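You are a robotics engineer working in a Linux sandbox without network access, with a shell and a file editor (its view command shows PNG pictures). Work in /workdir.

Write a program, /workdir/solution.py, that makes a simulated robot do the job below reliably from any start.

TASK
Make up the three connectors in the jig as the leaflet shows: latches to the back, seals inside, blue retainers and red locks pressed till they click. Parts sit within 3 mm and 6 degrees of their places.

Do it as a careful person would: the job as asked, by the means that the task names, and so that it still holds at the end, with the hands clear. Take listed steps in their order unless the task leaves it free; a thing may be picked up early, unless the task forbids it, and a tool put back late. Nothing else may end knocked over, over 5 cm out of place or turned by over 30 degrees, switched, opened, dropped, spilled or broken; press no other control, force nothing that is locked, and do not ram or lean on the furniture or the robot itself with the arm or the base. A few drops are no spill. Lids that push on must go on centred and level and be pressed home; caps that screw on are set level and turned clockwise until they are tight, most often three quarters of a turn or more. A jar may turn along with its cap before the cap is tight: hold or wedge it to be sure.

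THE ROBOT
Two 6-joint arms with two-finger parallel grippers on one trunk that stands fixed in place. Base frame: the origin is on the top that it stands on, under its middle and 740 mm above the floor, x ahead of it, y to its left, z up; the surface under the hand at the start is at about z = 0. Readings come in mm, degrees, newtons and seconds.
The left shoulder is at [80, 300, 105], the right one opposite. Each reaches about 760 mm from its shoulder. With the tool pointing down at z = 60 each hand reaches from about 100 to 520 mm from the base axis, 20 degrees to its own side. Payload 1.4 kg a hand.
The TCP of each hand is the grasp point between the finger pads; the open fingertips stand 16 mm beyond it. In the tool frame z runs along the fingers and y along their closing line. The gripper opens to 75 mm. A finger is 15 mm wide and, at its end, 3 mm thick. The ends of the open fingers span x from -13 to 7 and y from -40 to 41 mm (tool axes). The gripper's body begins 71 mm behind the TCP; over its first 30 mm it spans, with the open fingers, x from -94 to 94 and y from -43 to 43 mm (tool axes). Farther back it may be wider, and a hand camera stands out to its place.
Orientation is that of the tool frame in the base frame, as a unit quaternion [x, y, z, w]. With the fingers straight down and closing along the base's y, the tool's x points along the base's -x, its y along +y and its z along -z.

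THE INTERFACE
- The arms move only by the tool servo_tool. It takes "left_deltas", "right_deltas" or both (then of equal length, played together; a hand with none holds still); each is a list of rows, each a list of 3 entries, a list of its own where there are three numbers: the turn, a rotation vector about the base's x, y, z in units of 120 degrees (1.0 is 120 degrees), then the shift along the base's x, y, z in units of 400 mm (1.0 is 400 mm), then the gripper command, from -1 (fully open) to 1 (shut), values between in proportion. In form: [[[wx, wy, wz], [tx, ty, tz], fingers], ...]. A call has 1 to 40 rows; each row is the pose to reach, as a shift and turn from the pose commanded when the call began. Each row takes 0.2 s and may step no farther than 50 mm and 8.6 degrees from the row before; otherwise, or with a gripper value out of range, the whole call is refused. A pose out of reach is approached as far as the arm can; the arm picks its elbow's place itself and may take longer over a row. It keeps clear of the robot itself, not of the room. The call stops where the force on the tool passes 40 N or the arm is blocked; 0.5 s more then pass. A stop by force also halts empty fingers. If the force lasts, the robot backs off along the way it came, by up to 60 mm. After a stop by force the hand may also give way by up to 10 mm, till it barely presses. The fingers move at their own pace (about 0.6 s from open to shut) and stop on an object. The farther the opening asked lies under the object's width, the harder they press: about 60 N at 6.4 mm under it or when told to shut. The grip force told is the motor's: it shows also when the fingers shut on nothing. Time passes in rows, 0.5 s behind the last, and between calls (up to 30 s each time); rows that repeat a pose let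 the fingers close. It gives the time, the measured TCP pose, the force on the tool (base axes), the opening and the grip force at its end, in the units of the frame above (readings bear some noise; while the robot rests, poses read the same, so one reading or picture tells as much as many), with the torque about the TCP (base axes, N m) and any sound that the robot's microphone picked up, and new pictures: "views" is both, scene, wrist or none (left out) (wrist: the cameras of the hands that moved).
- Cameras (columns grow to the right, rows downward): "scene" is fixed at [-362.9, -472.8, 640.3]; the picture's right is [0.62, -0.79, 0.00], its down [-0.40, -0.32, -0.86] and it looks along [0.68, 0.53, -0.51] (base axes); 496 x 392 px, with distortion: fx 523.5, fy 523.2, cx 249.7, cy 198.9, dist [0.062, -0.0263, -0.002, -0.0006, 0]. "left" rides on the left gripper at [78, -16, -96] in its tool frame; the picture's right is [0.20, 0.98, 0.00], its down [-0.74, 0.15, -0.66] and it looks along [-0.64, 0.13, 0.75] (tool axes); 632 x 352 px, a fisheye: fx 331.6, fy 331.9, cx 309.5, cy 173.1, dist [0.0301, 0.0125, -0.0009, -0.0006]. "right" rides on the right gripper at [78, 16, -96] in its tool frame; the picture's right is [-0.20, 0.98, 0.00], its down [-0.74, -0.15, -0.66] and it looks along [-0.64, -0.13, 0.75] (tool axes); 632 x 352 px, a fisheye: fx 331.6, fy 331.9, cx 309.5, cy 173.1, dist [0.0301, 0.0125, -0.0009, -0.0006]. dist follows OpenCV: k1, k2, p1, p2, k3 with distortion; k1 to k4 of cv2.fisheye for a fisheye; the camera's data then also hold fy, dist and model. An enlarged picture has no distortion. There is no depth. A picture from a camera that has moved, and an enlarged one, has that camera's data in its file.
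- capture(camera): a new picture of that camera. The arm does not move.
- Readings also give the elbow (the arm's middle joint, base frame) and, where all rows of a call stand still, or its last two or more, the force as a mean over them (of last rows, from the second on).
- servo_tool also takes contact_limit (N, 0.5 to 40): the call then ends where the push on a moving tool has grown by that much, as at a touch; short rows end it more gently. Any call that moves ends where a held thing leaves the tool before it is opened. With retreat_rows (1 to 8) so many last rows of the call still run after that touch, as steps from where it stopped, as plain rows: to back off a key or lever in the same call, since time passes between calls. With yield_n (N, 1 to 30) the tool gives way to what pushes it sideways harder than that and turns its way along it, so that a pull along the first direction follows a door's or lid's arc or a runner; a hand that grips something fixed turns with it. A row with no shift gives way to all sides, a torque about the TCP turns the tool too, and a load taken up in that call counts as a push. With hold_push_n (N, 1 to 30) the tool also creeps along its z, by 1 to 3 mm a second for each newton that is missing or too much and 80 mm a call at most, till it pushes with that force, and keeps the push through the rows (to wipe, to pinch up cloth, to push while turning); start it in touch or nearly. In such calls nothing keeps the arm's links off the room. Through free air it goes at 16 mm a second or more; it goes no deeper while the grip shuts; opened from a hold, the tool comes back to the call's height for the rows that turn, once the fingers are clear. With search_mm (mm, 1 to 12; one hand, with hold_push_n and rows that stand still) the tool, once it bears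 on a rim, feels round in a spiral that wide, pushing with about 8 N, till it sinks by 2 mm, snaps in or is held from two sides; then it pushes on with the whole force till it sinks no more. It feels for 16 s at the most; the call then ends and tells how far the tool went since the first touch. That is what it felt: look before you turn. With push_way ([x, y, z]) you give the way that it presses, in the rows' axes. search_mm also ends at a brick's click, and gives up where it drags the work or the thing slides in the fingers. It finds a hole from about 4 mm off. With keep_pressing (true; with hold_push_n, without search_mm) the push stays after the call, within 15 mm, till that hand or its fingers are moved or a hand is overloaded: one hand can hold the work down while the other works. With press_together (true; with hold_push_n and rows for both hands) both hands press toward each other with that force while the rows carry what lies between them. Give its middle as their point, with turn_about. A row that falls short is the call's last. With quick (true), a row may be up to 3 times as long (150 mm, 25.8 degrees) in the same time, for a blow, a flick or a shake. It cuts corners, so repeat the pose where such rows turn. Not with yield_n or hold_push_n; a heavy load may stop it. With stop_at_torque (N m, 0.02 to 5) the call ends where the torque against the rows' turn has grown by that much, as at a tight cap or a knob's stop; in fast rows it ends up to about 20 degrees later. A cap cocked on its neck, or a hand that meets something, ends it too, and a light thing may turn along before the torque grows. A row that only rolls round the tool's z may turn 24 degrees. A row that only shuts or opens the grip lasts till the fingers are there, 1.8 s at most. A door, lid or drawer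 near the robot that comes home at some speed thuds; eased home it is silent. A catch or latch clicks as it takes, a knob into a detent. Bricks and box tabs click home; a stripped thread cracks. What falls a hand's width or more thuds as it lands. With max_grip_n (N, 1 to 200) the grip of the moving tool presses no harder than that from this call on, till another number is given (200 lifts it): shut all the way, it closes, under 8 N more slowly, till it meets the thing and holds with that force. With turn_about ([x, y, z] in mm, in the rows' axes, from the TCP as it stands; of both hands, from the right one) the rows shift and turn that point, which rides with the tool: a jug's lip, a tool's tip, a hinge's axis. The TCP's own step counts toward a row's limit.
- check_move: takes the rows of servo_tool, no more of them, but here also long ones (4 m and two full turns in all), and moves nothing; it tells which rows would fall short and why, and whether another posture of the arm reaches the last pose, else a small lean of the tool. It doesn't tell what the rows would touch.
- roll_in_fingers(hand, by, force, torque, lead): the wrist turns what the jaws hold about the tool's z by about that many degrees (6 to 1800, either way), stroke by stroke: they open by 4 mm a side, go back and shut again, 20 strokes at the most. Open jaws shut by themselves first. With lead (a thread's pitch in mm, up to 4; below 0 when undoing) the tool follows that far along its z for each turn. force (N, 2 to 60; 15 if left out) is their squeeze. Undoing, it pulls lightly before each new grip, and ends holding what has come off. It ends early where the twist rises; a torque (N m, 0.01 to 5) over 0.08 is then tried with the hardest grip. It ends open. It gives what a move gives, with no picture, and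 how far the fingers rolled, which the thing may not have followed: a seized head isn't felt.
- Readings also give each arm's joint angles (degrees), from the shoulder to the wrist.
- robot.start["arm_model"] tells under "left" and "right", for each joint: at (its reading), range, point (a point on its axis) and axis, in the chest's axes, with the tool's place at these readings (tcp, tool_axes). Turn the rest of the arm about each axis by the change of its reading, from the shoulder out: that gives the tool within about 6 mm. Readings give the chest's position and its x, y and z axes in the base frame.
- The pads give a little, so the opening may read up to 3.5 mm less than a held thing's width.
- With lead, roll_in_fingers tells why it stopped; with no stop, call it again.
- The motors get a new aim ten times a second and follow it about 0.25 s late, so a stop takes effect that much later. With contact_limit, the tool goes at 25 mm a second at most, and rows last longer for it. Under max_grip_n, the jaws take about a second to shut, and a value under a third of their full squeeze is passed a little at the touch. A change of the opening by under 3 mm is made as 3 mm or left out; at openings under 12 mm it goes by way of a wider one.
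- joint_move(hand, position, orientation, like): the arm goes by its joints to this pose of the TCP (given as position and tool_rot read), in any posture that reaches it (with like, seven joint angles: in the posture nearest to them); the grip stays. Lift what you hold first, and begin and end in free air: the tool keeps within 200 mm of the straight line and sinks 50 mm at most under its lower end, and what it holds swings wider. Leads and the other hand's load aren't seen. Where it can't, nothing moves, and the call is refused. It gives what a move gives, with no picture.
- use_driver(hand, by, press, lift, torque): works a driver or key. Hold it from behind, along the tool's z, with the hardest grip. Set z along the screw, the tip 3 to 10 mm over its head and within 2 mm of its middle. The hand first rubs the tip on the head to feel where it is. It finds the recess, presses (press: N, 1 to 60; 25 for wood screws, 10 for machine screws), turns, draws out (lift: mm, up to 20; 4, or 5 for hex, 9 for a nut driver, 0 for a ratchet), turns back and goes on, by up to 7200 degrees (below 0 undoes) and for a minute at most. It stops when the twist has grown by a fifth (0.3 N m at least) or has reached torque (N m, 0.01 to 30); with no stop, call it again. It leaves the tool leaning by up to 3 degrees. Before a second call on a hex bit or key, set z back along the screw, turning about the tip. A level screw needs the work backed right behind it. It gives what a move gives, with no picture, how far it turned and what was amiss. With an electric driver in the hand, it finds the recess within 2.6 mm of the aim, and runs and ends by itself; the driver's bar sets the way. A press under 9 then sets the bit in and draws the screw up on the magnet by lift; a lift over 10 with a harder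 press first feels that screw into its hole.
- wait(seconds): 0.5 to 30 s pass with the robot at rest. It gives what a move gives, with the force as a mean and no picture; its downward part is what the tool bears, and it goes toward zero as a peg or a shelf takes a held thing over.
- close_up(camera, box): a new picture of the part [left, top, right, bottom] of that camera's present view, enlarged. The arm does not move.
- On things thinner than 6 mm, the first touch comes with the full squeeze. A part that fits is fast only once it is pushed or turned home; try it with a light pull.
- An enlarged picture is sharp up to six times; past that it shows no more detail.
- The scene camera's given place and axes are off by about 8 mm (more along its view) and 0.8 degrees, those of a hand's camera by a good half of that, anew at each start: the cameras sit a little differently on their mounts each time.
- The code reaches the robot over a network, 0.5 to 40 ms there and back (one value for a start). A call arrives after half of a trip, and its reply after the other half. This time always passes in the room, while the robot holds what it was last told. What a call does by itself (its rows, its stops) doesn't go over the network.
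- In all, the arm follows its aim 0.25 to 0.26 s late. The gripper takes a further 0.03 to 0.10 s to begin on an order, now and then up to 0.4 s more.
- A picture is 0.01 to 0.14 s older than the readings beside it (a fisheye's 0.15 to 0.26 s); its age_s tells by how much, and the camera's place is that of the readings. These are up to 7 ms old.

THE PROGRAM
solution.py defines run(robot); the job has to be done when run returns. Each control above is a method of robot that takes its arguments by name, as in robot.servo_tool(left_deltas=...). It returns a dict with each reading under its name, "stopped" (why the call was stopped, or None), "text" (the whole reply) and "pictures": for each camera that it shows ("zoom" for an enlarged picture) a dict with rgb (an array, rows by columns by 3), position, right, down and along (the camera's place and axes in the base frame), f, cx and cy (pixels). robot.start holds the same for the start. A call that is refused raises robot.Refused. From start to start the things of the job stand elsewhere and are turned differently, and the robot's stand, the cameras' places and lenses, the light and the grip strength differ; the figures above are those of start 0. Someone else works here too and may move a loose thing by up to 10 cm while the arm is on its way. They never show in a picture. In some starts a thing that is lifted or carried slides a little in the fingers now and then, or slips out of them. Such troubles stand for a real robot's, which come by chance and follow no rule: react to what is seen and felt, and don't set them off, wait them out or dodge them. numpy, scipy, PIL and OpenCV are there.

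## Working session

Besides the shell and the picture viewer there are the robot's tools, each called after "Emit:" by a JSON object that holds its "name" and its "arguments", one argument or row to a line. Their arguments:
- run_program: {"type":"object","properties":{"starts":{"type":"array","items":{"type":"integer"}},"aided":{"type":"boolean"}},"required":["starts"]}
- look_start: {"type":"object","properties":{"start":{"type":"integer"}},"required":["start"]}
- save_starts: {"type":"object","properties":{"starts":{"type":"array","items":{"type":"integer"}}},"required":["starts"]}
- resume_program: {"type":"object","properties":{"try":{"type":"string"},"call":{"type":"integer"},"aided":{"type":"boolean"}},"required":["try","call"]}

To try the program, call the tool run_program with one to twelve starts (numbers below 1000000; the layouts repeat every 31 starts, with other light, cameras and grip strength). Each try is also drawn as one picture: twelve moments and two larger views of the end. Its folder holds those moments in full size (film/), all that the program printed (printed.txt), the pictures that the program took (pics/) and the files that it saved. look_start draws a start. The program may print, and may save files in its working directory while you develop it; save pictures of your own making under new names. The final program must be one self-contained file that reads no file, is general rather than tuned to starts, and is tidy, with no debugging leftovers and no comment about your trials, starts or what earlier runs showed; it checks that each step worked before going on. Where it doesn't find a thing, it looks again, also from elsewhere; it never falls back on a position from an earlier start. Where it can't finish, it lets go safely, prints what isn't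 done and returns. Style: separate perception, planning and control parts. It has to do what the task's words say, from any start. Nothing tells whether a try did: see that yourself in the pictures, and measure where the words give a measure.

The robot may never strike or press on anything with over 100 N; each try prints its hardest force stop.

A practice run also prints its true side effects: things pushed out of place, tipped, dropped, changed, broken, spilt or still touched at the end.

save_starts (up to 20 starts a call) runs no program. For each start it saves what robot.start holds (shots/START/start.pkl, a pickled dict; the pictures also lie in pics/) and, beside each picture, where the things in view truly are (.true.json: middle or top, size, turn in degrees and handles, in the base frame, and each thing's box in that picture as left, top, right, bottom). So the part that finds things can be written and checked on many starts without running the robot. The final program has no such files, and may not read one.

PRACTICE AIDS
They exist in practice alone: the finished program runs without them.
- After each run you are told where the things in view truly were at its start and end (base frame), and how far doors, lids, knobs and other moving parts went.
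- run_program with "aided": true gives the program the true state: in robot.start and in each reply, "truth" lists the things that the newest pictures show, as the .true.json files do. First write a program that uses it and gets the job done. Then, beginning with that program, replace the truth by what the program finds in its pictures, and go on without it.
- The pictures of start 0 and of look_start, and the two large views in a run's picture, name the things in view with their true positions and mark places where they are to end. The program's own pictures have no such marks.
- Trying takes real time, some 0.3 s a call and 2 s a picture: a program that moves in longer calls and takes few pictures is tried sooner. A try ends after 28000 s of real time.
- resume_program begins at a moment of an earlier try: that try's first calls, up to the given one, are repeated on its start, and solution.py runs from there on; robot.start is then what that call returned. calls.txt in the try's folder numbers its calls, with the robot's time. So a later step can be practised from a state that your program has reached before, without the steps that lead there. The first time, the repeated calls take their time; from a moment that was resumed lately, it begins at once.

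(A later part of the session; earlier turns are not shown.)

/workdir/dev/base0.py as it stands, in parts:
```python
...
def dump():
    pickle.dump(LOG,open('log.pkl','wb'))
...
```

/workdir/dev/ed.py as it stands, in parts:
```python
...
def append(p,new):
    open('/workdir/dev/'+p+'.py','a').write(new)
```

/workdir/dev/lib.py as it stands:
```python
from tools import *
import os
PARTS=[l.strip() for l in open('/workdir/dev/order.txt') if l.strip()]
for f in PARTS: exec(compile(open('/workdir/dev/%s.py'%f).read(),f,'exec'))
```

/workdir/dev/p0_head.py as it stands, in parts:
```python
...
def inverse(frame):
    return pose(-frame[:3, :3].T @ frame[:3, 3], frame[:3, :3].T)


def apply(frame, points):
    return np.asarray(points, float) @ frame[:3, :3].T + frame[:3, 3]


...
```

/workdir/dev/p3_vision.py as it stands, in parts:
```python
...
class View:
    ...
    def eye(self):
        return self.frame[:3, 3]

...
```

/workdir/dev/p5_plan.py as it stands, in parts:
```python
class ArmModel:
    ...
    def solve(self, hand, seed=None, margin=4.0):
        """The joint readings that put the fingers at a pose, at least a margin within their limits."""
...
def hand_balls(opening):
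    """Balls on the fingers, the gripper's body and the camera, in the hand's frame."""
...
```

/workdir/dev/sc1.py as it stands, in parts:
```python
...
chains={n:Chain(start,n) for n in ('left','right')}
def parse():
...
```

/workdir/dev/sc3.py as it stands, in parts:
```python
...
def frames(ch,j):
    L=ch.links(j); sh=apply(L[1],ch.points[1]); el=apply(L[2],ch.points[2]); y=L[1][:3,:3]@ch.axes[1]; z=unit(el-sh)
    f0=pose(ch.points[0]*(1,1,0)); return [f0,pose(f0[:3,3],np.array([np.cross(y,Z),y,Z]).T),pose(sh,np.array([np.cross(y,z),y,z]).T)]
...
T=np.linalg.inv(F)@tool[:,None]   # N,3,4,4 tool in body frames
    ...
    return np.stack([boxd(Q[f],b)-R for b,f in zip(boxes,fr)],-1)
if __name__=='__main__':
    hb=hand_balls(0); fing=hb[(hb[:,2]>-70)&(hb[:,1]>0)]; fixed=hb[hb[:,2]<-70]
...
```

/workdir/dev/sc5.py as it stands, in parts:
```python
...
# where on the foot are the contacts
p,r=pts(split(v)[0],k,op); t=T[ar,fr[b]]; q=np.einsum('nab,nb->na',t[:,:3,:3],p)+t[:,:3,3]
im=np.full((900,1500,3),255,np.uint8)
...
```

View /workdir/tmp/m.png

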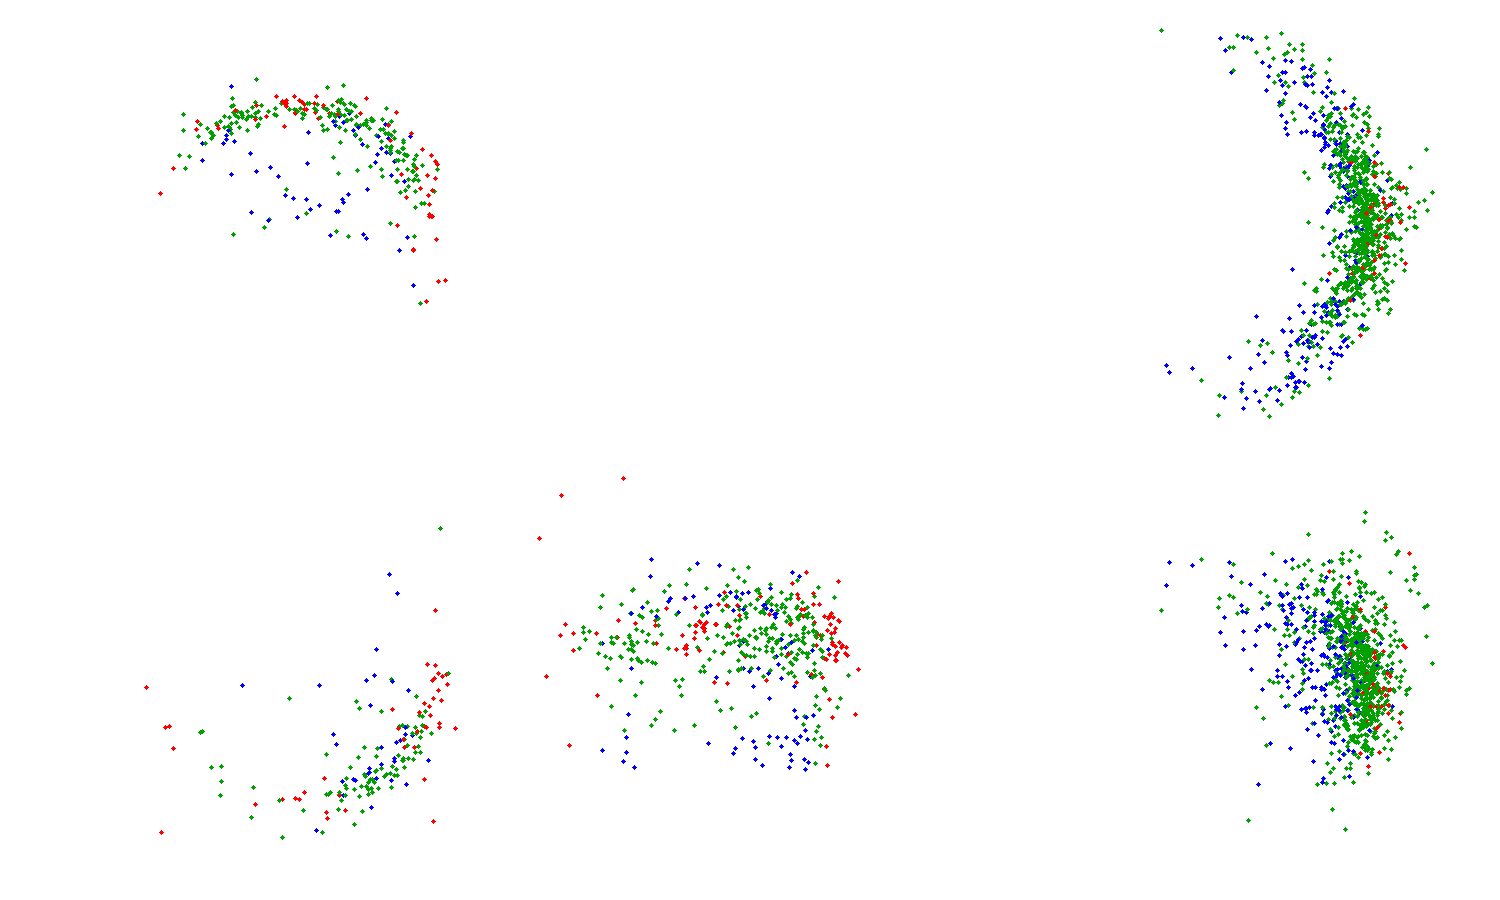

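```bash
cd /workdir/dev; cat > sc6.py <<'EOF'
from sc3 import *
import sys
N=len(S); ar=np.arange(N)
SEG=[(1,(6,1.5,14),(6,6,-11),1),(1,(6,6,-11),(5,26,-60),2),(1,(-4,1.5,14),(-25,6,-11),1),(1,(-25,6,-11),(-75,26,-60),2),
     (1,(0,22,-66),(-88,22,-66),5),(0,(0,-35,-76),(0,35,-76),7),(0,(-80,-35,-80),(-80,35,-80),10),(0,(-5,-33,-80),(-80,-33,-80),8),(0,(-5,35,-84),(-80,35,-84),7),
     (0,(-10,-5,-110),(78,-16,-115),10),(0,(73,-17,-102),(86,-18,-113),15),(3,(-20,0,-80),(-20,50,-80),4),(0,(-42,0,-100),(-42,0,-170),30)]
mode=np.array([s[0] for s in SEG]); seg0=np.array([np.r_[s[1],s[2],s[3]] for s in SEG],float)
BODY=[(0,(0,-85,30),(0,85,30),36),(0,(10,-85,45),(10,85,45),28),(0,(-10,-85,45),(-10,85,45),28),(0,(0,0,20),(0,0,60),50),
      (1,(20,-15,105),(20,15,105),45),(1,(10,0,70),(20,0,110),45),(1,(0,-20,100),(0,20,100),35),
      (2,(0,-12,0),(0,12,0),42),(2,(5,0,20),(5,0,250),28),(2,(5,-10,40),(5,10,40),35)]
fr=np.array([b[0] for b in BODY]); box0=np.array([np.r_[b[1],b[2],b[3]] for b in BODY],float)
inst=[(i,1,1 if m==1 or m==2 else -1 if m==3 else 0) for i,m in enumerate(mode)]+[(i,-1,-1) for i,m in enumerate(mode) if m==1]
ts=np.linspace(0,1,9)
I=np.repeat([x[0] for x in inst],len(ts)); MI=np.repeat([x[1] for x in inst],len(ts)); MV=np.repeat([x[2] for x in inst],len(ts)); TT=np.tile(ts,len(inst))
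def pts(seg,k,o):
    p=seg[I[k],:3]+(seg[I[k],3:6]-seg[I[k],:3])*TT[k][...,None]; p=np.broadcast_to(p,np.broadcast_shapes(p.shape,np.shape(o)+(1,))).copy()
    p[...,1]=p[...,1]*MI[k]+MV[k]*o/2; return p,seg[I[k],6]
def capd(q,b):
    a,d=b[...,:3],b[...,3:6]-b[...,:3]; t=np.clip(((q-a)*d).sum(-1)/((d*d).sum(-1)+1e-6),0,1); return np.linalg.norm(q-a-t[...,None]*d,axis=-1)-b[...,6]
def allgaps(seg,box):
    P,R=pts(seg,np.arange(len(I))[None],op[:,None])
    Q=[P@T[:,i,:3,:3].transpose(0,2,1)+T[:,i,None,:3,3] for i in range(3)]
    return np.stack([capd(Q[f],b)-R for b,f in zip(box,fr)],-1)
def pair(seg,box,k,b):
    p,r=pts(seg,k,op); t=T[ar,fr[b]]; q=np.einsum('nab,nb->na',t[:,:3,:3],p)+t[:,:3,3]; return capd(q,box[b])-r
def split(v): return v[:seg0.size].reshape(-1,7),v[seg0.size:].reshape(-1,7)
v0=np.r_[seg0.ravel(),box0.ravel()]; v=v0.copy()
sig=np.r_[np.where(np.arange(len(seg0))[:,None]<4,1.5,8.0).repeat(7,1).ravel(),np.full(box0.size,25.)]
if __name__=='__main__':
  for it in range(150):
    G=allgaps(*split(v)).reshape(N,-1); a=G.argmin(1); k,b=a//len(fr),a%len(fr); g=G.min(1)
    f=lambda v: pair(*split(v),k,b)
    J=np.array([(f(v+0.01*e)-g)/0.01 for e in np.eye(len(v))]).T
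    sc=max(2.5,12*0.96**it); w=(hit|(g<0))/(1+(g/sc)**2)
    H=J.T@(w[:,None]*J)+np.diag(1/sig**2*2); step=np.linalg.solve(H+np.diag(np.full(len(v),1.0+it/15)),-J.T@(w*g)-2*(v-v0)/sig**2); v=v+np.clip(step,-1.5,1.5)
    if it%30==29: print(it,np.percentile(g[hit],[1,5,25,50,75,95,99]).round(1), np.percentile(g[~hit],[1,5]).round(1))
  seg,box=split(v)
  for i,s in enumerate(seg): m=hit&(I[k]==i); print(i,mode[i],s.round(0),m.sum(),np.percentile(g[m],[5,50,95]).round(1) if m.any() else '')
  for i,s in enumerate(box): m=hit&(b==i); print('cap',i,fr[i],s.round(0),m.sum(),np.percentile(g[m],[5,50,95]).round(1) if m.any() else '')
  pickle.dump(v,open('/workdir/tmp/sc6.pkl','wb'))
EOF
time python sc6.py
```

```text
29 [-4.3 -2.9 -1.1  0.   1.2  3.1  4.6] [-3.2 -2. ]
59 [-4.5 -3.  -1.1  0.   1.2  3.2  4.9] [-3.2 -1.9]
89 [-4.4 -3.  -1.1  0.   1.2  3.2  4.7] [-3.1 -1.8]
119 [-4.4 -3.  -1.2  0.   1.2  3.2  4.7] [-3.  -1.8]
149 [-4.4 -3.  -1.2  0.   1.2  3.1  4.7] [-3.  -1.8]
0 1 [  8.   2.  12.   6.   6. -11.  -1.] 184 [-3.5  0.   3.5]
1 1 [  4.   4. -12.   3.  22. -59.   3.] 476 [-2.5 -0.   3.2]
2 1 [ -4.   3.  12. -27.   6. -10.   0.] 87 [-3.5 -0.1  3.3]
3 1 [-22.   6. -13. -75.  23. -62.   3.] 152 [-3.1  0.3  2.9]
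4 1 [ -2.  16. -67. -88.  15. -60.  10.] 219 [-3.3  0.1  2.8]
5 0 [ -1. -29. -71.  -4.  34. -76.   8.] 105 [-2.   0.1  3.3]
6 0 [-69. -33. -87. -76.  30. -69.   9.] 22 [-2.2 -0.1  1.9]
7 0 [ -8. -26. -78. -83. -29. -76.  11.] 44 [-3.2 -0.   2.3]
8 0 [ -8.  39. -87. -79.  30. -90.   4.] 44 [-2.4 -0.1  1.5]
9 0 [ -11.   -8. -108.   76.   -9. -124.    8.] 34 [-2.7  0.2  3.2]
10 0 [  79.  -17. -104.   87.  -18. -113.   13.] 529 [-3.3 -0.   3.2]
11 3 [-20.  -0. -80. -36.  41. -74.  -1.] 4 [-1.4 -0.   2.1]
12 0 [ -43.    1. -100.  -45.   -1. -174.   27.] 18 [-1.9 -0.1  1.4]
cap 0 0 [  8. -94.  46.   3.  93.  45.  23.] 212 [-3.7  0.1  3.5]
cap 1 0 [ 26. -80.  46.  22.  84.  46.  21.] 206 [-3.4  0.   3.2]
cap 2 0 [-23. -84.  46. -14.  88.  42.  25.] 104 [-3.5  0.2  3.3]
cap 3 0 [-5.  2. 18. -2. -1. 60. 45.] 0 
cap 4 1 [ 24.  -2.  98.  25.  -1. 107.  44.] 362 [-2.8 -0.   2.6]
cap 5 1 [  6.   3.  73.  28.  -2. 103.  43.] 598 [-2.3  0.   3. ]
cap 6 1 [ -0. -19.  99.  -0.  20. 100.  34.] 1 [-0. -0. -0.]
cap 7 2 [  5. -21.   1.   0.  25.   2.  30.] 69 [-2.8  0.1  2.9]
cap 8 2 [ -5.  -2.  20.  13.   3. 250.  36.] 98 [-3.2 -0.2  3.3]
cap 9 2 [16. -2. 38. 12. 14. 40. 33.] 268 [-2.8  0.   3.2]
real	1m3.888s
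user	1m17.630s
sys	0m0.400s
```

```bash
cd /workdir/dev; cat > sc7.py <<'EOF'
from sc1 import *
from sc3 import frames
S,_=parse()
def slim(opening,cy):
    hb=hand_balls(round(opening)); b=[hb[hb[:,2]>-70]]
    b.append([(x,y,-79,11) for x in range(-80,0,15) for y in (-30,-10,10,30)])
    b.append([(x,cy*(0.5+x/170),-109,13) for x in range(-8,90,13)])
    b.append([(-43,0,z,28) for z in (-105,-135,-165)])
    return np.vstack(b)
def boxd(P,b):
    e=np.abs(P-b[:3])-np.abs(b[3:6]); return np.linalg.norm(np.maximum(e,0),axis=-1)+np.minimum(e.max(-1),0)-b[6]
def prep(sel):
    Q=[];R=[]
    for s in sel:
        hb=slim(s['opening'],-17 if s['arm']=='left' else 17); P=apply(s['tool'],hb[:,:3])
        fr=frames(chains['left'],s['joints'] if s['arm']=='left' else s['other'])+[np.eye(4)]
        Q.append([apply(inverse(f),P) for f in fr]); R.append(hb[:,3])
    return np.array(Q,np.float32),np.array(R,np.float32),np.array([s['hit'] for s in sel])
def fit(sel,box0,fr,free,its=60):
    Q,R,hit=prep(sel); box=box0.copy(); ar=np.arange(len(sel))
    for it in range(its):
        G=np.stack([boxd(Q[:,f],b)-R for b,f in zip(box,fr)],-1).reshape(len(sel),-1); a=G.argmin(1); k,b=a//len(fr),a%len(fr); g=G.min(1)
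        if not free: break
        sc=max(3,12*0.93**it); w=(hit|(g<0))/(1+(g/sc)**2)
        for i in free:
            m=b==i; q=Q[ar[m],fr[i],k[m]].astype(float); f=lambda v: boxd(q,v)
            J=np.array([(f(box[i]+0.01*e)-f(box[i]))/0.01 for e in np.eye(7)]).T; J[:,1]*=fr[i]==3
            box[i]+=np.clip(np.linalg.solve(J.T@(w[m,None]*J)+3*np.eye(7),-J.T@(w[m]*g[m])),-1.5,1.5)
    print('all',np.percentile(g[hit],[1,5,25,50,75,95,99]).round(1), np.percentile(g[~hit],[1,5]).round(1) if (~hit).any() else '')
    for i,s in enumerate(box): m=hit&(b==i); print('  box',i,fr[i],s.round(0),m.sum(),np.percentile(g[m],[5,50,95]).round(1) if m.any() else '')
    return box
box0=np.array([[0,0,29,37,101,29,11],[17,0,90,9,1,16,43],[10,0,140,1,4,110,35.],[-10,0,48,48,48,48,10]]); fr=[0,1,2,3]
box=fit([s for s in S if s['grp']==('left','foot')],box0,fr,[0,1,2])
box=fit([s for s in S if s['grp']==('left','stand')],box,fr,[3])
fit([s for s in S if s['grp']==('right','foot') and s.get('why','body').endswith('body')],box,fr,[])
fit([s for s in S if s['grp']==('right','foot') and s.get('why','').endswith('arm')],box,fr,[])
EOF
time python sc7.py
```

```text
all [-10.2  -7.3  -3.5  -0.7   3.    8.3  11.2] [-9.1 -3.6]
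  box 0 0 [  1.   0.  45.  47. 119.  29. -15.] 457 [-5.2  0.2  8.4]
  box 1 1 [ 2.  0. 98.  0. -1. -0. 63.] 1061 [-7.4 -1.1  7.9]
  box 2 2 [ 10.   0. 133.  -3.  -0. 117.  34.] 386 [-8.9 -0.8  8.4]
  box 3 3 [-10.   0.  48.  48.  48.  48.  10.] 14 [-12.2  -2.8  12.7]
all [-16.1 -11.6  -3.8   1.8  11.2  28.6  42.2] [-11.5  -3.4]
  box 0 0 [  1.   0.  45.  47. 119.  29. -15.] 5 [ 1.2  8.5 30.2]
  box 1 1 [ 2.  0. 98.  0. -1. -0. 63.] 6 [-2.4  1.9 11.8]
  box 2 2 [ 10.   0. 133.  -3.  -0. 117.  34.] 3 [ 1.4  3.2 10.3]
  box 3 3 [-13.  19.  62.  70.  57.  65. -28.] 342 [-11.7   1.7  28.2]
all [-14.   -6.4  -1.8   1.4   5.   10.   16.8] [-12.1  -4.6]
  box 0 0 [  1.   0.  45.  47. 119.  29. -15.] 83 [-4.6  1.7  8.8]
  box 1 1 [ 2.  0. 98.  0. -1. -0. 63.] 23 [-14.   -2.9   3.8]
  box 2 2 [ 10.   0. 133.  -3.  -0. 117.  34.] 1 [-2.2 -2.2 -2.2]
  box 3 3 [-13.  19.  62.  70.  57.  65. -28.] 14 [ 0.5  8.4 26.7]
all [-17.2 -14.5  -5.8   1.4  12.3  32.2  43.4] 
  box 0 0 [  1.   0.  45.  47. 119.  29. -15.] 36 [ 1.6 14.  36.1]
  box 1 1 [ 2.  0. 98.  0. -1. -0. 63.] 114 [-15.8  -4.   29.1]
  box 2 2 [ 10.   0. 133.  -3.  -0. 117.  34.] 29 [-5.4  6.  17.9]
  box 3 3 [-13.  19.  62.  70.  57.  65. -28.] 3 [15.2 29.2 38.4]
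real	0m24.746s
user	0m24.404s
sys	0m0.229s
```

```bash
cd /workdir/dev; cat > sc8.py <<'EOF'
from sc1 import *
from sc3 import frames
from sc6 import capd
S,_=parse()
def slim(opening,cy):
    hb=hand_balls(round(opening)); b=[hb[hb[:,2]>-70]]
    b.append([(x,y,-77,10) for x in np.linspace(-82,-4,6) for y in (-30,-10,10,30)])
    b.append([(x,cy*(0.5+x/170),-109,13) for x in range(-8,90,13)])
    b.append([(-43,0,z,28) for z in (-105,-135,-165)])
    return np.vstack(b)
def prep(sel):
    Q=[];R=[]
    for s in sel:
        hb=slim(s['opening'],-17 if s['arm']=='left' else 17); P=apply(s['tool'],hb[:,:3])
        fr=frames(chains['left'],s['joints'] if s['arm']=='left' else s['other'])+[np.eye(4)]
        Q.append([apply(inverse(f),P) for f in fr]); R.append(hb[:,3])
    return np.array(Q,np.float32),np.array(R,np.float32),np.array([s['hit'] for s in sel]),hb
def fit(sel,box0,fr,free,its=80):
    Q,R,hit,hb=prep(sel); box=box0.copy(); ar=np.arange(len(sel))
    for it in range(its):
        G=np.stack([capd(Q[:,f],b.astype(np.float32))-R for b,f in zip(box,fr)],-1).reshape(len(sel),-1); a=G.argmin(1); k,b=a//len(fr),a%len(fr); g=G.min(1)
        if not free: break
        sc=max(3,15*0.95**it); w=(hit|(g<0))/(1+(g/sc)**2)
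        for i in free:
            m=b==i; q=Q[ar[m],fr[i],k[m]].astype(float); f=lambda v: capd(q,v)
            if not m.any(): continue
            J=np.array([(f(box[i]+0.01*e)-f(box[i]))/0.01 for e in np.eye(7)]).T
            box[i]+=np.clip(np.linalg.solve(J.T@(w[m,None]*J)+2*np.eye(7),-J.T@(w[m]*g[m])),-1.5,1.5)
    print('all',np.percentile(g[hit],[1,5,25,50,75,95,99]).round(1), np.percentile(g[~hit],[1,5]).round(1) if (~hit).any() else '')
    for i,s in enumerate(box):
        m=hit&(b==i)
        if m.any(): print('  cap',i,fr[i],s.round(0),m.sum(),np.percentile(g[m],[5,50,95]).round(1))
    for name,m in (('cam',hb[k,2]==-109),('body',hb[k,2]==-77),('wrist',hb[k,3]==28),('fhi',(hb[k,2]>-70)&(hb[k,2]<-30)),('fmid',(hb[k,2]>-30)&(hb[k,2]<0)),('tip',hb[k,2]>0)):
        if (m&hit).any(): print('   ',name,(m&hit).sum(),np.percentile(g[m&hit],[5,50,95]).round(1),end='')
    print()
    return box
BODY=[(0,(24,-82,46),(24,82,46),22),(0,(0,-94,46),(0,94,46),23),(0,(-22,-84,46),(-22,84,46),23),(1,(8,0,73),(26,0,104),44),(2,(5,-21,1),(5,21,1),30),(2,(14,0,38),(12,0,250),35),
      (3,(-10,0,0),(-10,0,60),55),(3,(-10,0,60),(-150,0,440),40),(3,(30,-30,30),(30,30,30),20),(3,(20,30,20),(-40,30,20),20)]
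fr=[b[0] for b in BODY]; box0=np.array([np.r_[b[1],b[2],b[3]] for b in BODY],float)
if __name__=='__main__':
    box=fit([s for s in S if s['grp']==('left','foot')],box0,fr,range(6))
    box=fit([s for s in S if s['grp']==('left','stand')],box,fr,range(6,10),150)
    fit([s for s in S if s['grp']==('right','foot') and s.get('why','body').endswith('body')],box,fr,[])
    fit([s for s in S if s['grp']==('right','foot') and s.get('why','').endswith('arm')],box,fr,[])
    pickle.dump(box,open('/workdir/tmp/sc8.pkl','wb'))
EOF
time python sc8.py
```

```text
all [-7.9 -5.4 -2.2  0.1  2.6  8.  11.1] [-9.7 -4.5]
  cap 0 0 [ 27. -81.  45.  23.  83.  46.  17.] 218 [-5.   0.   5.7]
  cap 1 0 [  6. -95.  42.   3.  92.  43.  21.] 203 [-4.5  0.   4.4]
  cap 2 0 [-27. -81.  42. -15.  89.  43.  21.] 97 [-4.3  0.   4.5]
  cap 3 1 [12.  3. 87. 17. -2. 99. 48.] 794 [-5.   0.2  9.5]
  cap 4 2 [ -5. -25.  -4.  -3.  21.   9.  34.] 87 [-6.5 -0.1  5.9]
  cap 5 2 [  6.   4.  34. -42. -10. 228.  45.] 510 [-6.1  0.1  6.2]
  cap 6 3 [-10.   0.   0. -10.   0.  60.  55.] 3 [13.8 17.2 29.5]
  cap 7 3 [ -10.    0.   60. -150.    0.  440.   40.] 1 [10.2 10.2 10.2]
  cap 8 3 [ 30. -30.  30.  30.  30.  30.  20.] 5 [ 2.  18.2 32.3]
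    cam 564 [-3.9  1.9  9.9]    body 84 [-0.9  4.6  9.2]    wrist 12 [ 6.  7. 10.]    fhi 805 [-6.6 -1.6  4.3]    fmid 260 [-3.6  0.3  4.2]    tip 193 [-3.3  1.2  4.9]
all [-8.2 -5.9 -2.2  0.3  2.8 17.1 35.9] [-2.3  1.2]
  cap 0 0 [ 27. -81.  45.  23.  83.  46.  17.] 1 [-3.2 -3.2 -3.2]
  cap 1 0 [  6. -95.  42.   3.  92.  43.  21.] 1 [30.5 30.5 30.5]
  cap 2 0 [-27. -81.  42. -15.  89.  43.  21.] 3 [ 4.9  7.2 27.9]
  cap 3 1 [12.  3. 87. 17. -2. 99. 48.] 4 [-1.9  4.1  9.3]
  cap 4 2 [ -5. -25.  -4.  -3.  21.   9.  34.] 1 [2. 2. 2.]
  cap 5 2 [  6.   4.  34. -42. -10. 228.  45.] 7 [ 0.3  7.8 36.2]
  cap 6 3 [ 1. -9. -7. -3.  4. 76. 35.] 120 [-5.9  0.4 11.7]
  cap 7 3 [   8.    0.   71. -113.    8.  462.   18.] 114 [-7.2  0.1 16.5]
  cap 8 3 [ 38. -27.  35.  34.  19.  37.  17.] 84 [-4.4  0.2  4.3]
  cap 9 3 [ 14.  29.  34. -69.  81.  -7.  24.] 21 [-3.3  0.2 30. ]
    cam 76 [-5.2  2.4  9.9]    body 20 [-1.7  1.8  7.8]    wrist 4 [ 7.  24.4 33.1]    fhi 133 [-7.2 -1.6 20.1]    fmid 36 [-3.6 -0.9  2.6]    tip 87 [-3.1  0.7  6.3]
all [-9.  -3.6 -1.1  0.9  3.   6.9  9.6] [-11.6  -4.5]
  cap 0 0 [ 27. -81.  45.  23.  83.  46.  17.] 42 [-2.4  0.4  4.9]
  cap 1 0 [  6. -95.  42.   3.  92.  43.  21.] 56 [-3.3  1.8  6.6]
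  cap 4 2 [ -5. -25.  -4.  -3.  21.   9.  34.] 4 [-3.5 -2.5 -2. ]
  cap 5 2 [  6.   4.  34. -42. -10. 228.  45.] 5 [-9.5 -0.7  2. ]
  cap 6 3 [ 1. -9. -7. -3.  4. 76. 35.] 5 [-0.6  6.2  9.9]
  cap 7 3 [   8.    0.   71. -113.    8.  462.   18.] 9 [-5.4  3.6  6.7]
    cam 17 [-2.8  5.3  9.9]    fhi 22 [-5.2 -0.9  6.5]    fmid 40 [-2.5  0.3  6.4]    tip 42 [-2.6  1.1  5.5]
all [-15.1 -11.4  -4.8   2.7  14.4  37.5  48.6] 
  cap 0 0 [ 27. -81.  45.  23.  83.  46.  17.] 20 [-1.9 10.7 20.7]
  cap 1 0 [  6. -95.  42.   3.  92.  43.  21.] 21 [ 1.4 19.2 36. ]
  cap 3 1 [12.  3. 87. 17. -2. 99. 48.] 2 [-1.4  2.5  6.4]
  cap 4 2 [ -5. -25.  -4.  -3.  21.   9.  34.] 57 [-7.5 -1.2 22.4]
  cap 5 2 [  6.   4.  34. -42. -10. 228.  45.] 78 [-14.4  -1.7  41.5]
  cap 7 3 [   8.    0.   71. -113.    8.  462.   18.] 3 [15.  31.6 33.2]
  cap 9 3 [ 14.  29.  34. -69.  81.  -7.  24.] 1 [23.3 23.3 23.3]
    cam 32 [-14.   -1.9  27.1]    body 11 [ 4.  33.8 40.7]    wrist 3 [47.4 52.1 54.9]    fhi 91 [-12.   -1.6  28.3]    fmid 22 [-3.8  7.6 34.4]    tip 23 [-0.8  8.1 23.1]
real	1m6.841s
user	1m6.067s
sys	0m0.243s
```

```bash
cd /workdir/dev; cat > sc9.py <<'EOF'
from sc1 import *
from sc3 import frames
S,_=parse(); ALL=S
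S=[s for s in S if s.get('why','body').endswith('body')]
def setup(S):
    global hit,op,T,N,ar,CY
    hit=np.array([s['hit'] for s in S]); op=np.array([s['opening'] for s in S]); N=len(S); ar=np.arange(N); CY=np.array([1. if s['arm']=='left' else -1. for s in S])
    F=np.array([frames(chains['left'],s['joints'] if s['arm']=='left' else s['other'])+[np.eye(4)] for s in S]); T=np.linalg.inv(F)@np.array([s['tool'] for s in S])[:,None]
setup(S)
SEG=[(1,(7,2,13),(6,6,-11),0),(1,(5,5,-11),(3,22,-59),3),(1,(-4,2,13),(-25,6,-11),0),(1,(-25,6,-11),(-75,23,-62),3),
     (1,(-2,16,-67),(-88,15,-60),10),(1+3,(-4,32,-76),(-80,31,-80),9),(0,(-2,-30,-73),(-2,30,-73),8),
     (0,(-11,-8,-108),(76,-9,-124),8),(0,(79,-17,-104),(87,-18,-113),13),(0,(-43,0,-100),(-44,0,-174),27)]
mode=np.array([s[0] for s in SEG]); seg0=np.array([np.r_[s[1],s[2],s[3]] for s in SEG],float)
BODY=[(0,(24,-82,46),(24,82,46),22),(0,(0,-94,46),(0,94,46),23),(0,(-22,-84,46),(-22,84,46),23),(1,(6,0,73),(26,0,104),44),(2,(3,-23,1),(3,23,1),30),(2,(16,0,38),(12,0,250),35),
      (3,(0,0,0),(0,0,76),38),(3,(8,0,71),(-113,0,462),22),(3,(36,-25,36),(36,25,36),19),(3,(20,30,34),(-20,30,34),22)]
fr=np.array([b[0] for b in BODY]); box0=np.array([np.r_[b[1],b[2],b[3]] for b in BODY],float)
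inst=[(i,1,int(m==1)) for i,m in enumerate(mode)]+[(i,-1,-int(m==1)) for i,m in enumerate(mode) if m]
ts=np.linspace(0,1,7)
I=np.repeat([x[0] for x in inst],len(ts)); MI=np.repeat([x[1] for x in inst],len(ts)); MV=np.repeat([x[2] for x in inst],len(ts)); TT=np.tile(ts,len(inst))
def pts(seg,k,o,cy):
    p=seg[I[k],:3]+(seg[I[k],3:6]-seg[I[k],:3])*TT[k][...,None]; p=np.broadcast_to(p,np.broadcast_shapes(p.shape,np.shape(o)+(1,))).copy()
    p[...,1]=(p[...,1]*MI[k]+MV[k]*o/2)*cy; return p,seg[I[k],6]
def capd(q,b):
    a,d=b[...,:3],b[...,3:6]-b[...,:3]; t=np.clip(((q-a)*d).sum(-1)/((d*d).sum(-1)+1e-6),0,1); return np.linalg.norm(q-a-t[...,None]*d,axis=-1)-b[...,6]
def allgaps(seg,box):
    P,R=pts(seg,np.arange(len(I))[None],op[:,None],CY[:,None])
    Q=[P@T[:,i,:3,:3].transpose(0,2,1)+T[:,i,None,:3,3] for i in range(4)]
    return np.stack([capd(Q[f],b)-R for b,f in zip(box,fr)],-1)
def pair(seg,box,k,b):
    p,r=pts(seg,k,op,CY); t=T[ar,fr[b]]; q=np.einsum('nab,nb->na',t[:,:3,:3],p)+t[:,:3,3]; return capd(q,box[b])-r
def split(v): return v[:seg0.size].reshape(-1,7),v[seg0.size:].reshape(-1,7)
v0=np.r_[seg0.ravel(),box0.ravel()]; v=v0.copy()
sig=np.r_[np.where(np.arange(len(seg0))[:,None]<4,1.0,6.0).repeat(7,1).ravel(),np.full(box0.size,12.)]
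def report(v):
  G=allgaps(*split(v)).reshape(N,-1); a=G.argmin(1); k,b=a//len(fr),a%len(fr); g=G.min(1); seg,box=split(v)
  print(np.percentile(g[hit],[1,5,25,50,75,95,99]).round(1))
  for i,s in enumerate(seg): m=hit&(I[k]==i); print(i,mode[i],s.round(0),m.sum(),np.percentile(g[m],[5,50,95]).round(1) if m.any() else '')
  for i,s in enumerate(box): m=hit&(b==i); print('cap',i,fr[i],s.round(0),m.sum(),np.percentile(g[m],[5,50,95]).round(1) if m.any() else '')
  return g,k,b
if __name__=='__main__':
  for it in range(90):
    G=allgaps(*split(v)).reshape(N,-1); a=G.argmin(1); k,b=a//len(fr),a%len(fr); g=G.min(1)
    f=lambda v: pair(*split(v),k,b)
    J=np.array([(f(v+0.01*e)-g)/0.01 for e in np.eye(len(v))]).T
    sc=max(3,8*0.96**it); w=(hit|(g<0))/(1+(g/sc)**2)
    H=J.T@(w[:,None]*J)+np.diag(1/sig**2*2); step=np.linalg.solve(H+np.diag(np.full(len(v),1.0+it/15)),-J.T@(w*g)-2*(v-v0)/sig**2); v=v+np.clip(step,-1.5,1.5)
  v=v.round(0); g,k,b=report(v); pickle.dump(v,open('/workdir/tmp/sc9.pkl','wb'))
  for i in np.where(hit&(g>8))[0][:40]:
      s=S[i]; print(s['grp'],g[i].round(0),I[k[i]],b[i],s['tool'][:3,3].round(0),s['tool'][:3,2].round(2),s['joints'].round(0),s['opening'])
EOF
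time python sc9.py
```

```text
[-5.4 -3.5 -1.5 -0.2  1.3  4.1 21.2]
0 1 [  8.   2.  13.   6.   6. -11.  -1.] 263 [-3.4  0.   3.9]
1 1 [  3.   3. -12.   3.  21. -59.   4.] 540 [-2.8 -0.5  3. ]
2 1 [ -5.   3.  13. -26.   5. -11.  -0.] 117 [-4.1  0.   2.5]
3 1 [-25.   5. -13. -75.  23. -63.   4.] 227 [-4.1 -0.5  2.4]
4 1 [ -2.  14. -67. -86.  14. -62.  11.] 302 [-4.1 -0.3  4.6]
5 4 [-12.  18. -81. -76.  22. -76.  19.] 120 [-3.6 -0.8  5.1]
6 0 [ -0. -27. -71.  -6.  35. -80.   9.] 141 [-3.3 -0.4  2.7]
7 0 [ -13.  -10. -115.   81.   -9. -124.    5.] 26 [-2.9  0.4  3.7]
8 0 [  79.  -17. -106.   85.  -17. -113.   14.] 621 [-3.8  0.4  4.7]
9 0 [ -41.    1. -103.  -48.    0. -190.   29.] 38 [-2.8 -0.3 25.4]
cap 0 0 [ 26. -80.  46.  22.  83.  46.  21.] 254 [-3.5 -0.2  3.1]
cap 1 0 [  9. -93.  46.   3.  92.  44.  24.] 264 [-3.7  0.   3.3]
cap 2 0 [-26. -82.  45. -15.  89.  43.  24.] 103 [-3.8  0.2  4.3]
cap 3 1 [  2.   4.  76.  26.  -2. 104.  45.] 951 [-3.2 -0.5  2.4]
cap 4 2 [ -3. -26.   0.  -2.  28.   2.  30.] 57 [-4.1 -0.3  3.5]
cap 5 2 [  9.   4.  28. -36.  -1. 236.  41.] 405 [-3.7  0.8  5.6]
cap 6 3 [-7. -2.  0. -4.  1. 78. 39.] 133 [-4.4  0.1 12.3]
cap 7 3 [  10.    1.   72. -122.    4.  459.   19.] 121 [-3.9 -0.3 24.9]
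cap 8 3 [ 40. -11.  38.  35.  22.  38.  17.] 91 [-3.1  0.2  4.1]
cap 9 3 [ 17.  34.  37. -19.  41.  31.  21.] 16 [-2.7  0.3 32.1]
('left', 'foot') 9.0 8 5 [126. 364. 107.] [ 0.06 -0.22 -0.97] [-60. -22. 129.  83.  81.  -3.] 74.9
('left', 'foot') 22.0 3 8 [118. 146.  31.] [ 0.56  0.3  -0.77] [ 94.  10. 128.  66. 123.  37.] 74.9
('left', 'stand') 30.0 4 9 [-65. 211.  21.] [ 0.06  0.62 -0.78] [122.  22. 123.  71.  73.  14.] 74.9
('left', 'stand') 27.0 0 1 [ 86. 133.  65.] [ 0.58  0.08 -0.81] [101.  -9. 129.  73. 124.  79.] 74.9
('left', 'stand') 13.0 4 7 [-30. 132.  88.] [ 0.01 -0.   -1.  ] [121.  -8. 120.  67.  90. -10.] 74.9
('left', 'foot') 8.0 8 5 [157. 375. 103.] [ 0.38 -0.39 -0.84] [-73. -13. 130.  80.  62. -11.] 0.0
('left', 'stand') 10.0 8 5 [104. 191.  67.] [ 0.48  0.28 -0.83] [107.  -3. 135.  74. 112. -18.] 0.0
('left', 'stand') 46.0 5 6 [-46. 184.  57.] [-0.04  0.23 -0.97] [111. -10. 133.  69.  83.  63.] 0.0
('left', 'stand') 20.0 6 9 [-32. 155.  28.] [ 0.26  0.68 -0.68] [123.  35. 106.  85.  82. -35.] 0.0
('left', 'stand') 10.0 9 7 [105.  75.  55.] [ 0.67  0.05 -0.74] [ 99.   5. 121.  65. 131.  67.] 0.0
('left', 'stand') 8.0 7 7 [-24.  79.  78.] [ 0.29  0.22 -0.93] [126.  10. 109.  81.  96. -90.] 0.0
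('left', 'stand') 31.0 6 7 [-12.  90.  72.] [ 0.1   0.19 -0.98] [120.  -0. 118.  75.  90. -99.] 0.0
('left', 'stand') 40.0 8 5 [-36. 165.  73.] [-0.04  0.06 -1.  ] [119. -11. 127.  66.  86.  12.] 0.0
('left', 'stand') 22.0 9 6 [192. 115.  20.] [ 0.74  0.05 -0.67] [ 91.   9. 140.  37. 137. -26.] 0.0
('left', 'foot') 10.0 8 5 [142. 370. 106.] [-0.32  0.39 -0.86] [  2. -14. 132.  83. 112. -13.] 37.1
('left', 'foot') 32.0 3 6 [121.  80.  62.] [ 0.34  0.1  -0.93] [  99.   -5.  130.   65.  109. -105.] 37.1
('left', 'foot') 8.0 8 5 [115. 406. 103.] [-0.59  0.26 -0.76] [-21.  -3. 130.  84. 117.  -5.] 37.1
('left', 'stand') 27.0 4 6 [-49. 163.  48.] [-0.14  0.03 -0.99] [116. -12. 134.  56.  82.  17.] 37.1
('left', 'stand') 43.0 2 2 [-35. 170.  82.] [ 0.    0.23 -0.97] [107. -10. 127.  77.  86.  71.] 37.1
('left', 'stand') 27.0 4 7 [-39. 135.  72.] [ 0.16 -0.07 -0.98] [120.  -9. 125.  66. 100.  52.] 37.1
('left', 'stand') 21.0 9 7 [-44. 175.  72.] [ 0.01  0.33 -0.94] [119.   3. 120.  74.  81.   6.] 37.1
('left', 'stand') 38.0 0 9 [-21. 113.  73.] [-0.21  0.06 -0.98] [115. -15. 128.  65.  78. -82.] 37.1
('left', 'stand') 9.0 5 7 [-26.  89.  63.] [ 0.24 -0.32 -0.92] [120. -10. 128.  53. 111.  43.] 37.1
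('left', 'stand') 16.0 4 7 [116.  69.  95.] [ 0.36 -0.2  -0.91] [103. -15. 131.  56. 113. -76.] 37.1
('left', 'foot') 22.0 1 1 [139. 162.  38.] [ 0.36  0.46 -0.81] [ 91.  12. 128.  69. 111. -33.] 54.9
('left', 'foot') 9.0 8 5 [171. 318.  91.] [ 0.1  -0.63 -0.77] [-51.  -4. 132.  81.  62.  -6.] 54.9
('left', 'foot') 35.0 5 8 [185. 115.  26.] [ 0.72 -0.08 -0.68] [ 94.   0. 147.  31. 137. -36.] 54.9
('left', 'stand') 33.0 1 6 [115.  69.  80.] [ 0.68 -0.3  -0.68] [101. -14. 133.  47. 136.  42.] 54.9
('left', 'stand') 15.0 4 7 [-31. 138.  89.] [ 0.06 -0.06 -1.  ] [112. -15. 125.  68.  95.  53.] 54.9
('left', 'stand') 15.0 1 6 [111.  48.  77.] [ 0.67 -0.3  -0.68] [101.  -9. 130.  45. 136.  43.] 54.9
('left', 'stand') 23.0 0 9 [-10.  95.  80.] [-0.   -0.02 -1.  ] [120. -11. 124.  65.  90. -75.] 54.9
('left', 'stand') 10.0 4 6 [-44. 140.  15.] [ 0.03  0.01 -1.  ] [117.  -3. 134.  51.  91.  35.] 54.9
('left', 'foot') 21.0 9 7 [ 88. 141.  76.] [ 0.48  0.29 -0.83] [ 98.   5. 119.  78. 116.  35.] 17.8
('left', 'foot') 28.0 9 7 [176. 104.  61.] [ 0.6   0.22 -0.77] [ 94.   5. 131.  63. 125. -74.] 17.8
('left', 'stand') 12.0 5 7 [91. 57. 48.] [ 0.47 -0.46 -0.76] [103. -17. 142.  30. 124.  14.] 17.8
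('left', 'stand') 25.0 9 7 [-18. 108. 108.] [ 0.1   0.19 -0.98] [122.   2. 109.  82.  89. -57.] 17.8
('left', 'stand') 28.0 2 2 [-29. 217.  73.] [ 0.09  0.42 -0.9 ] [116.  -2. 128.  79.  84.  38.] 17.8
('left', 'stand') 10.0 4 8 [150. 101.  22.] [ 0.46 -0.05 -0.89] [ 95.  -4. 141.  41. 118. -54.] 17.8
('left', 'stand') 31.0 4 7 [-29. 141.  66.] [ 0.12 -0.08 -0.99] [119. -11. 127.  63.  98.  33.] 17.8
('left', 'stand') 30.0 8 5 [-17. 179.  82.] [ 0.04  0.16 -0.99] [118.  -9. 125.  73.  87.   5.] 17.8
real	0m42.741s
user	0m51.032s
sys	0m0.400s
```

```bash
cd /workdir/dev; cat p0_head.py | sed -n 1,85p; python - <<'EOF'
from sc1 import *
print(chains['right'].axes.round(2),chains['right'].points)
EOF
```

```text
"""Make up the three connectors in the jig as the leaflet shows.

The file has four parts: geometry (the shapes of the things), perception (finding those shapes in
pictures), planning (kinematics, grasps and clearances) and control (the arms and the job's steps).
Lengths are in mm, angles in degrees; poses are 4 x 4 matrices.
"""
from contextlib import suppress
from functools import lru_cache
from itertools import combinations, permutations, product

import cv2
import numpy as np
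from scipy.optimize import least_squares
from scipy.spatial import ConvexHull
from scipy.spatial.transform import Rotation

X, Y, Z = np.eye(3)
DOWN = np.diag([-1.0, 1.0, -1.0])           # the hand with its fingers down and its camera toward the robot
FINGERTIP = np.array([7.0, 0.0, 16.0])      # the corner of the fingers' ends that the camera sees
TIP_CORNERS = np.array([[7.0, 0.0, 16.0], [-4.0, 0.0, 16.0]])
PINCH = np.array([0.0, 0.0, 13.0])          # where small parts are held
WIDEST = 74.0                               # the fingers' widest opening
WRIST = np.array([-42.0, 0.0, -165.0])


def turn(axis, degrees):
    return Rotation.from_rotvec(np.asarray(axis, float) * degrees, degrees=True).as_matrix()


def rotvec(rot):
    return Rotation.from_matrix(rot).as_rotvec(degrees=True)


def pose(position=(0, 0, 0), rot=np.eye(3)):
    out = np.eye(4)
    out[:3, :3], out[:3, 3] = rot, position
    return out


def inverse(frame):
    return pose(-frame[:3, :3].T @ frame[:3, 3], frame[:3, :3].T)


def apply(frame, points):
    return np.asarray(points, float) @ frame[:3, :3].T + frame[:3, 3]


def nudged(frame, shift=(0, 0, 0), spin=(0, 0, 0), about=None):
    """The pose turned by a rotation vector about a point (its origin by default), then shifted."""
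    about = frame[:3, 3] if about is None else about
    rot = turn(spin, 1.0)
    return pose(rot @ (frame[:3, 3] - about) + about + shift, rot @ frame[:3, :3])


def difference(goal, frame):
    """The shift and the rotation vector that take frame to goal."""
    return goal[:3, 3] - frame[:3, 3], rotvec(goal[:3, :3] @ frame[:3, :3].T)


def length(vector):
    return float(np.linalg.norm(vector))


def unit(vectors):
    return vectors / (np.linalg.norm(vectors, axis=-1, keepdims=True) + 1e-12)


def heading(vector):
    return float(np.degrees(np.arctan2(vector[1], vector[0])))


def wrap(degrees, period=360.0):
    return (degrees + period / 2) % period - period / 2


def upward(rot):
    """Which of a thing's own six directions points most nearly up."""
    axis = np.abs(rot[2, :3]).argmax()
    return np.eye(3)[axis] * np.sign(rot[2, axis])


def levelled(rot):
    """The rotation, turned by as little as will make one of its axes point straight up."""
    up = rot @ upward(rot)
    return turn(unit(np.cross(up, Z)), np.degrees(np.arccos(min(1.0, up[2])))) @ rot
[[ 0.    0.    1.  ]
 [-0.01  1.    0.  ]
 [-0.01  1.    0.  ]
 [-0.01  1.    0.  ]
 [-1.   -0.01  0.03]
 [-0.03  0.01 -1.  ]] [[  59.8 -299.9   64.1]
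 [  79.8 -299.7  105. ]
 [ 196.8 -298.7  341.7]
 [ 448.5 -296.4  357.9]
 [ 485.8 -296.1  282.8]
 [ 445.3 -296.1  248.6]]
```

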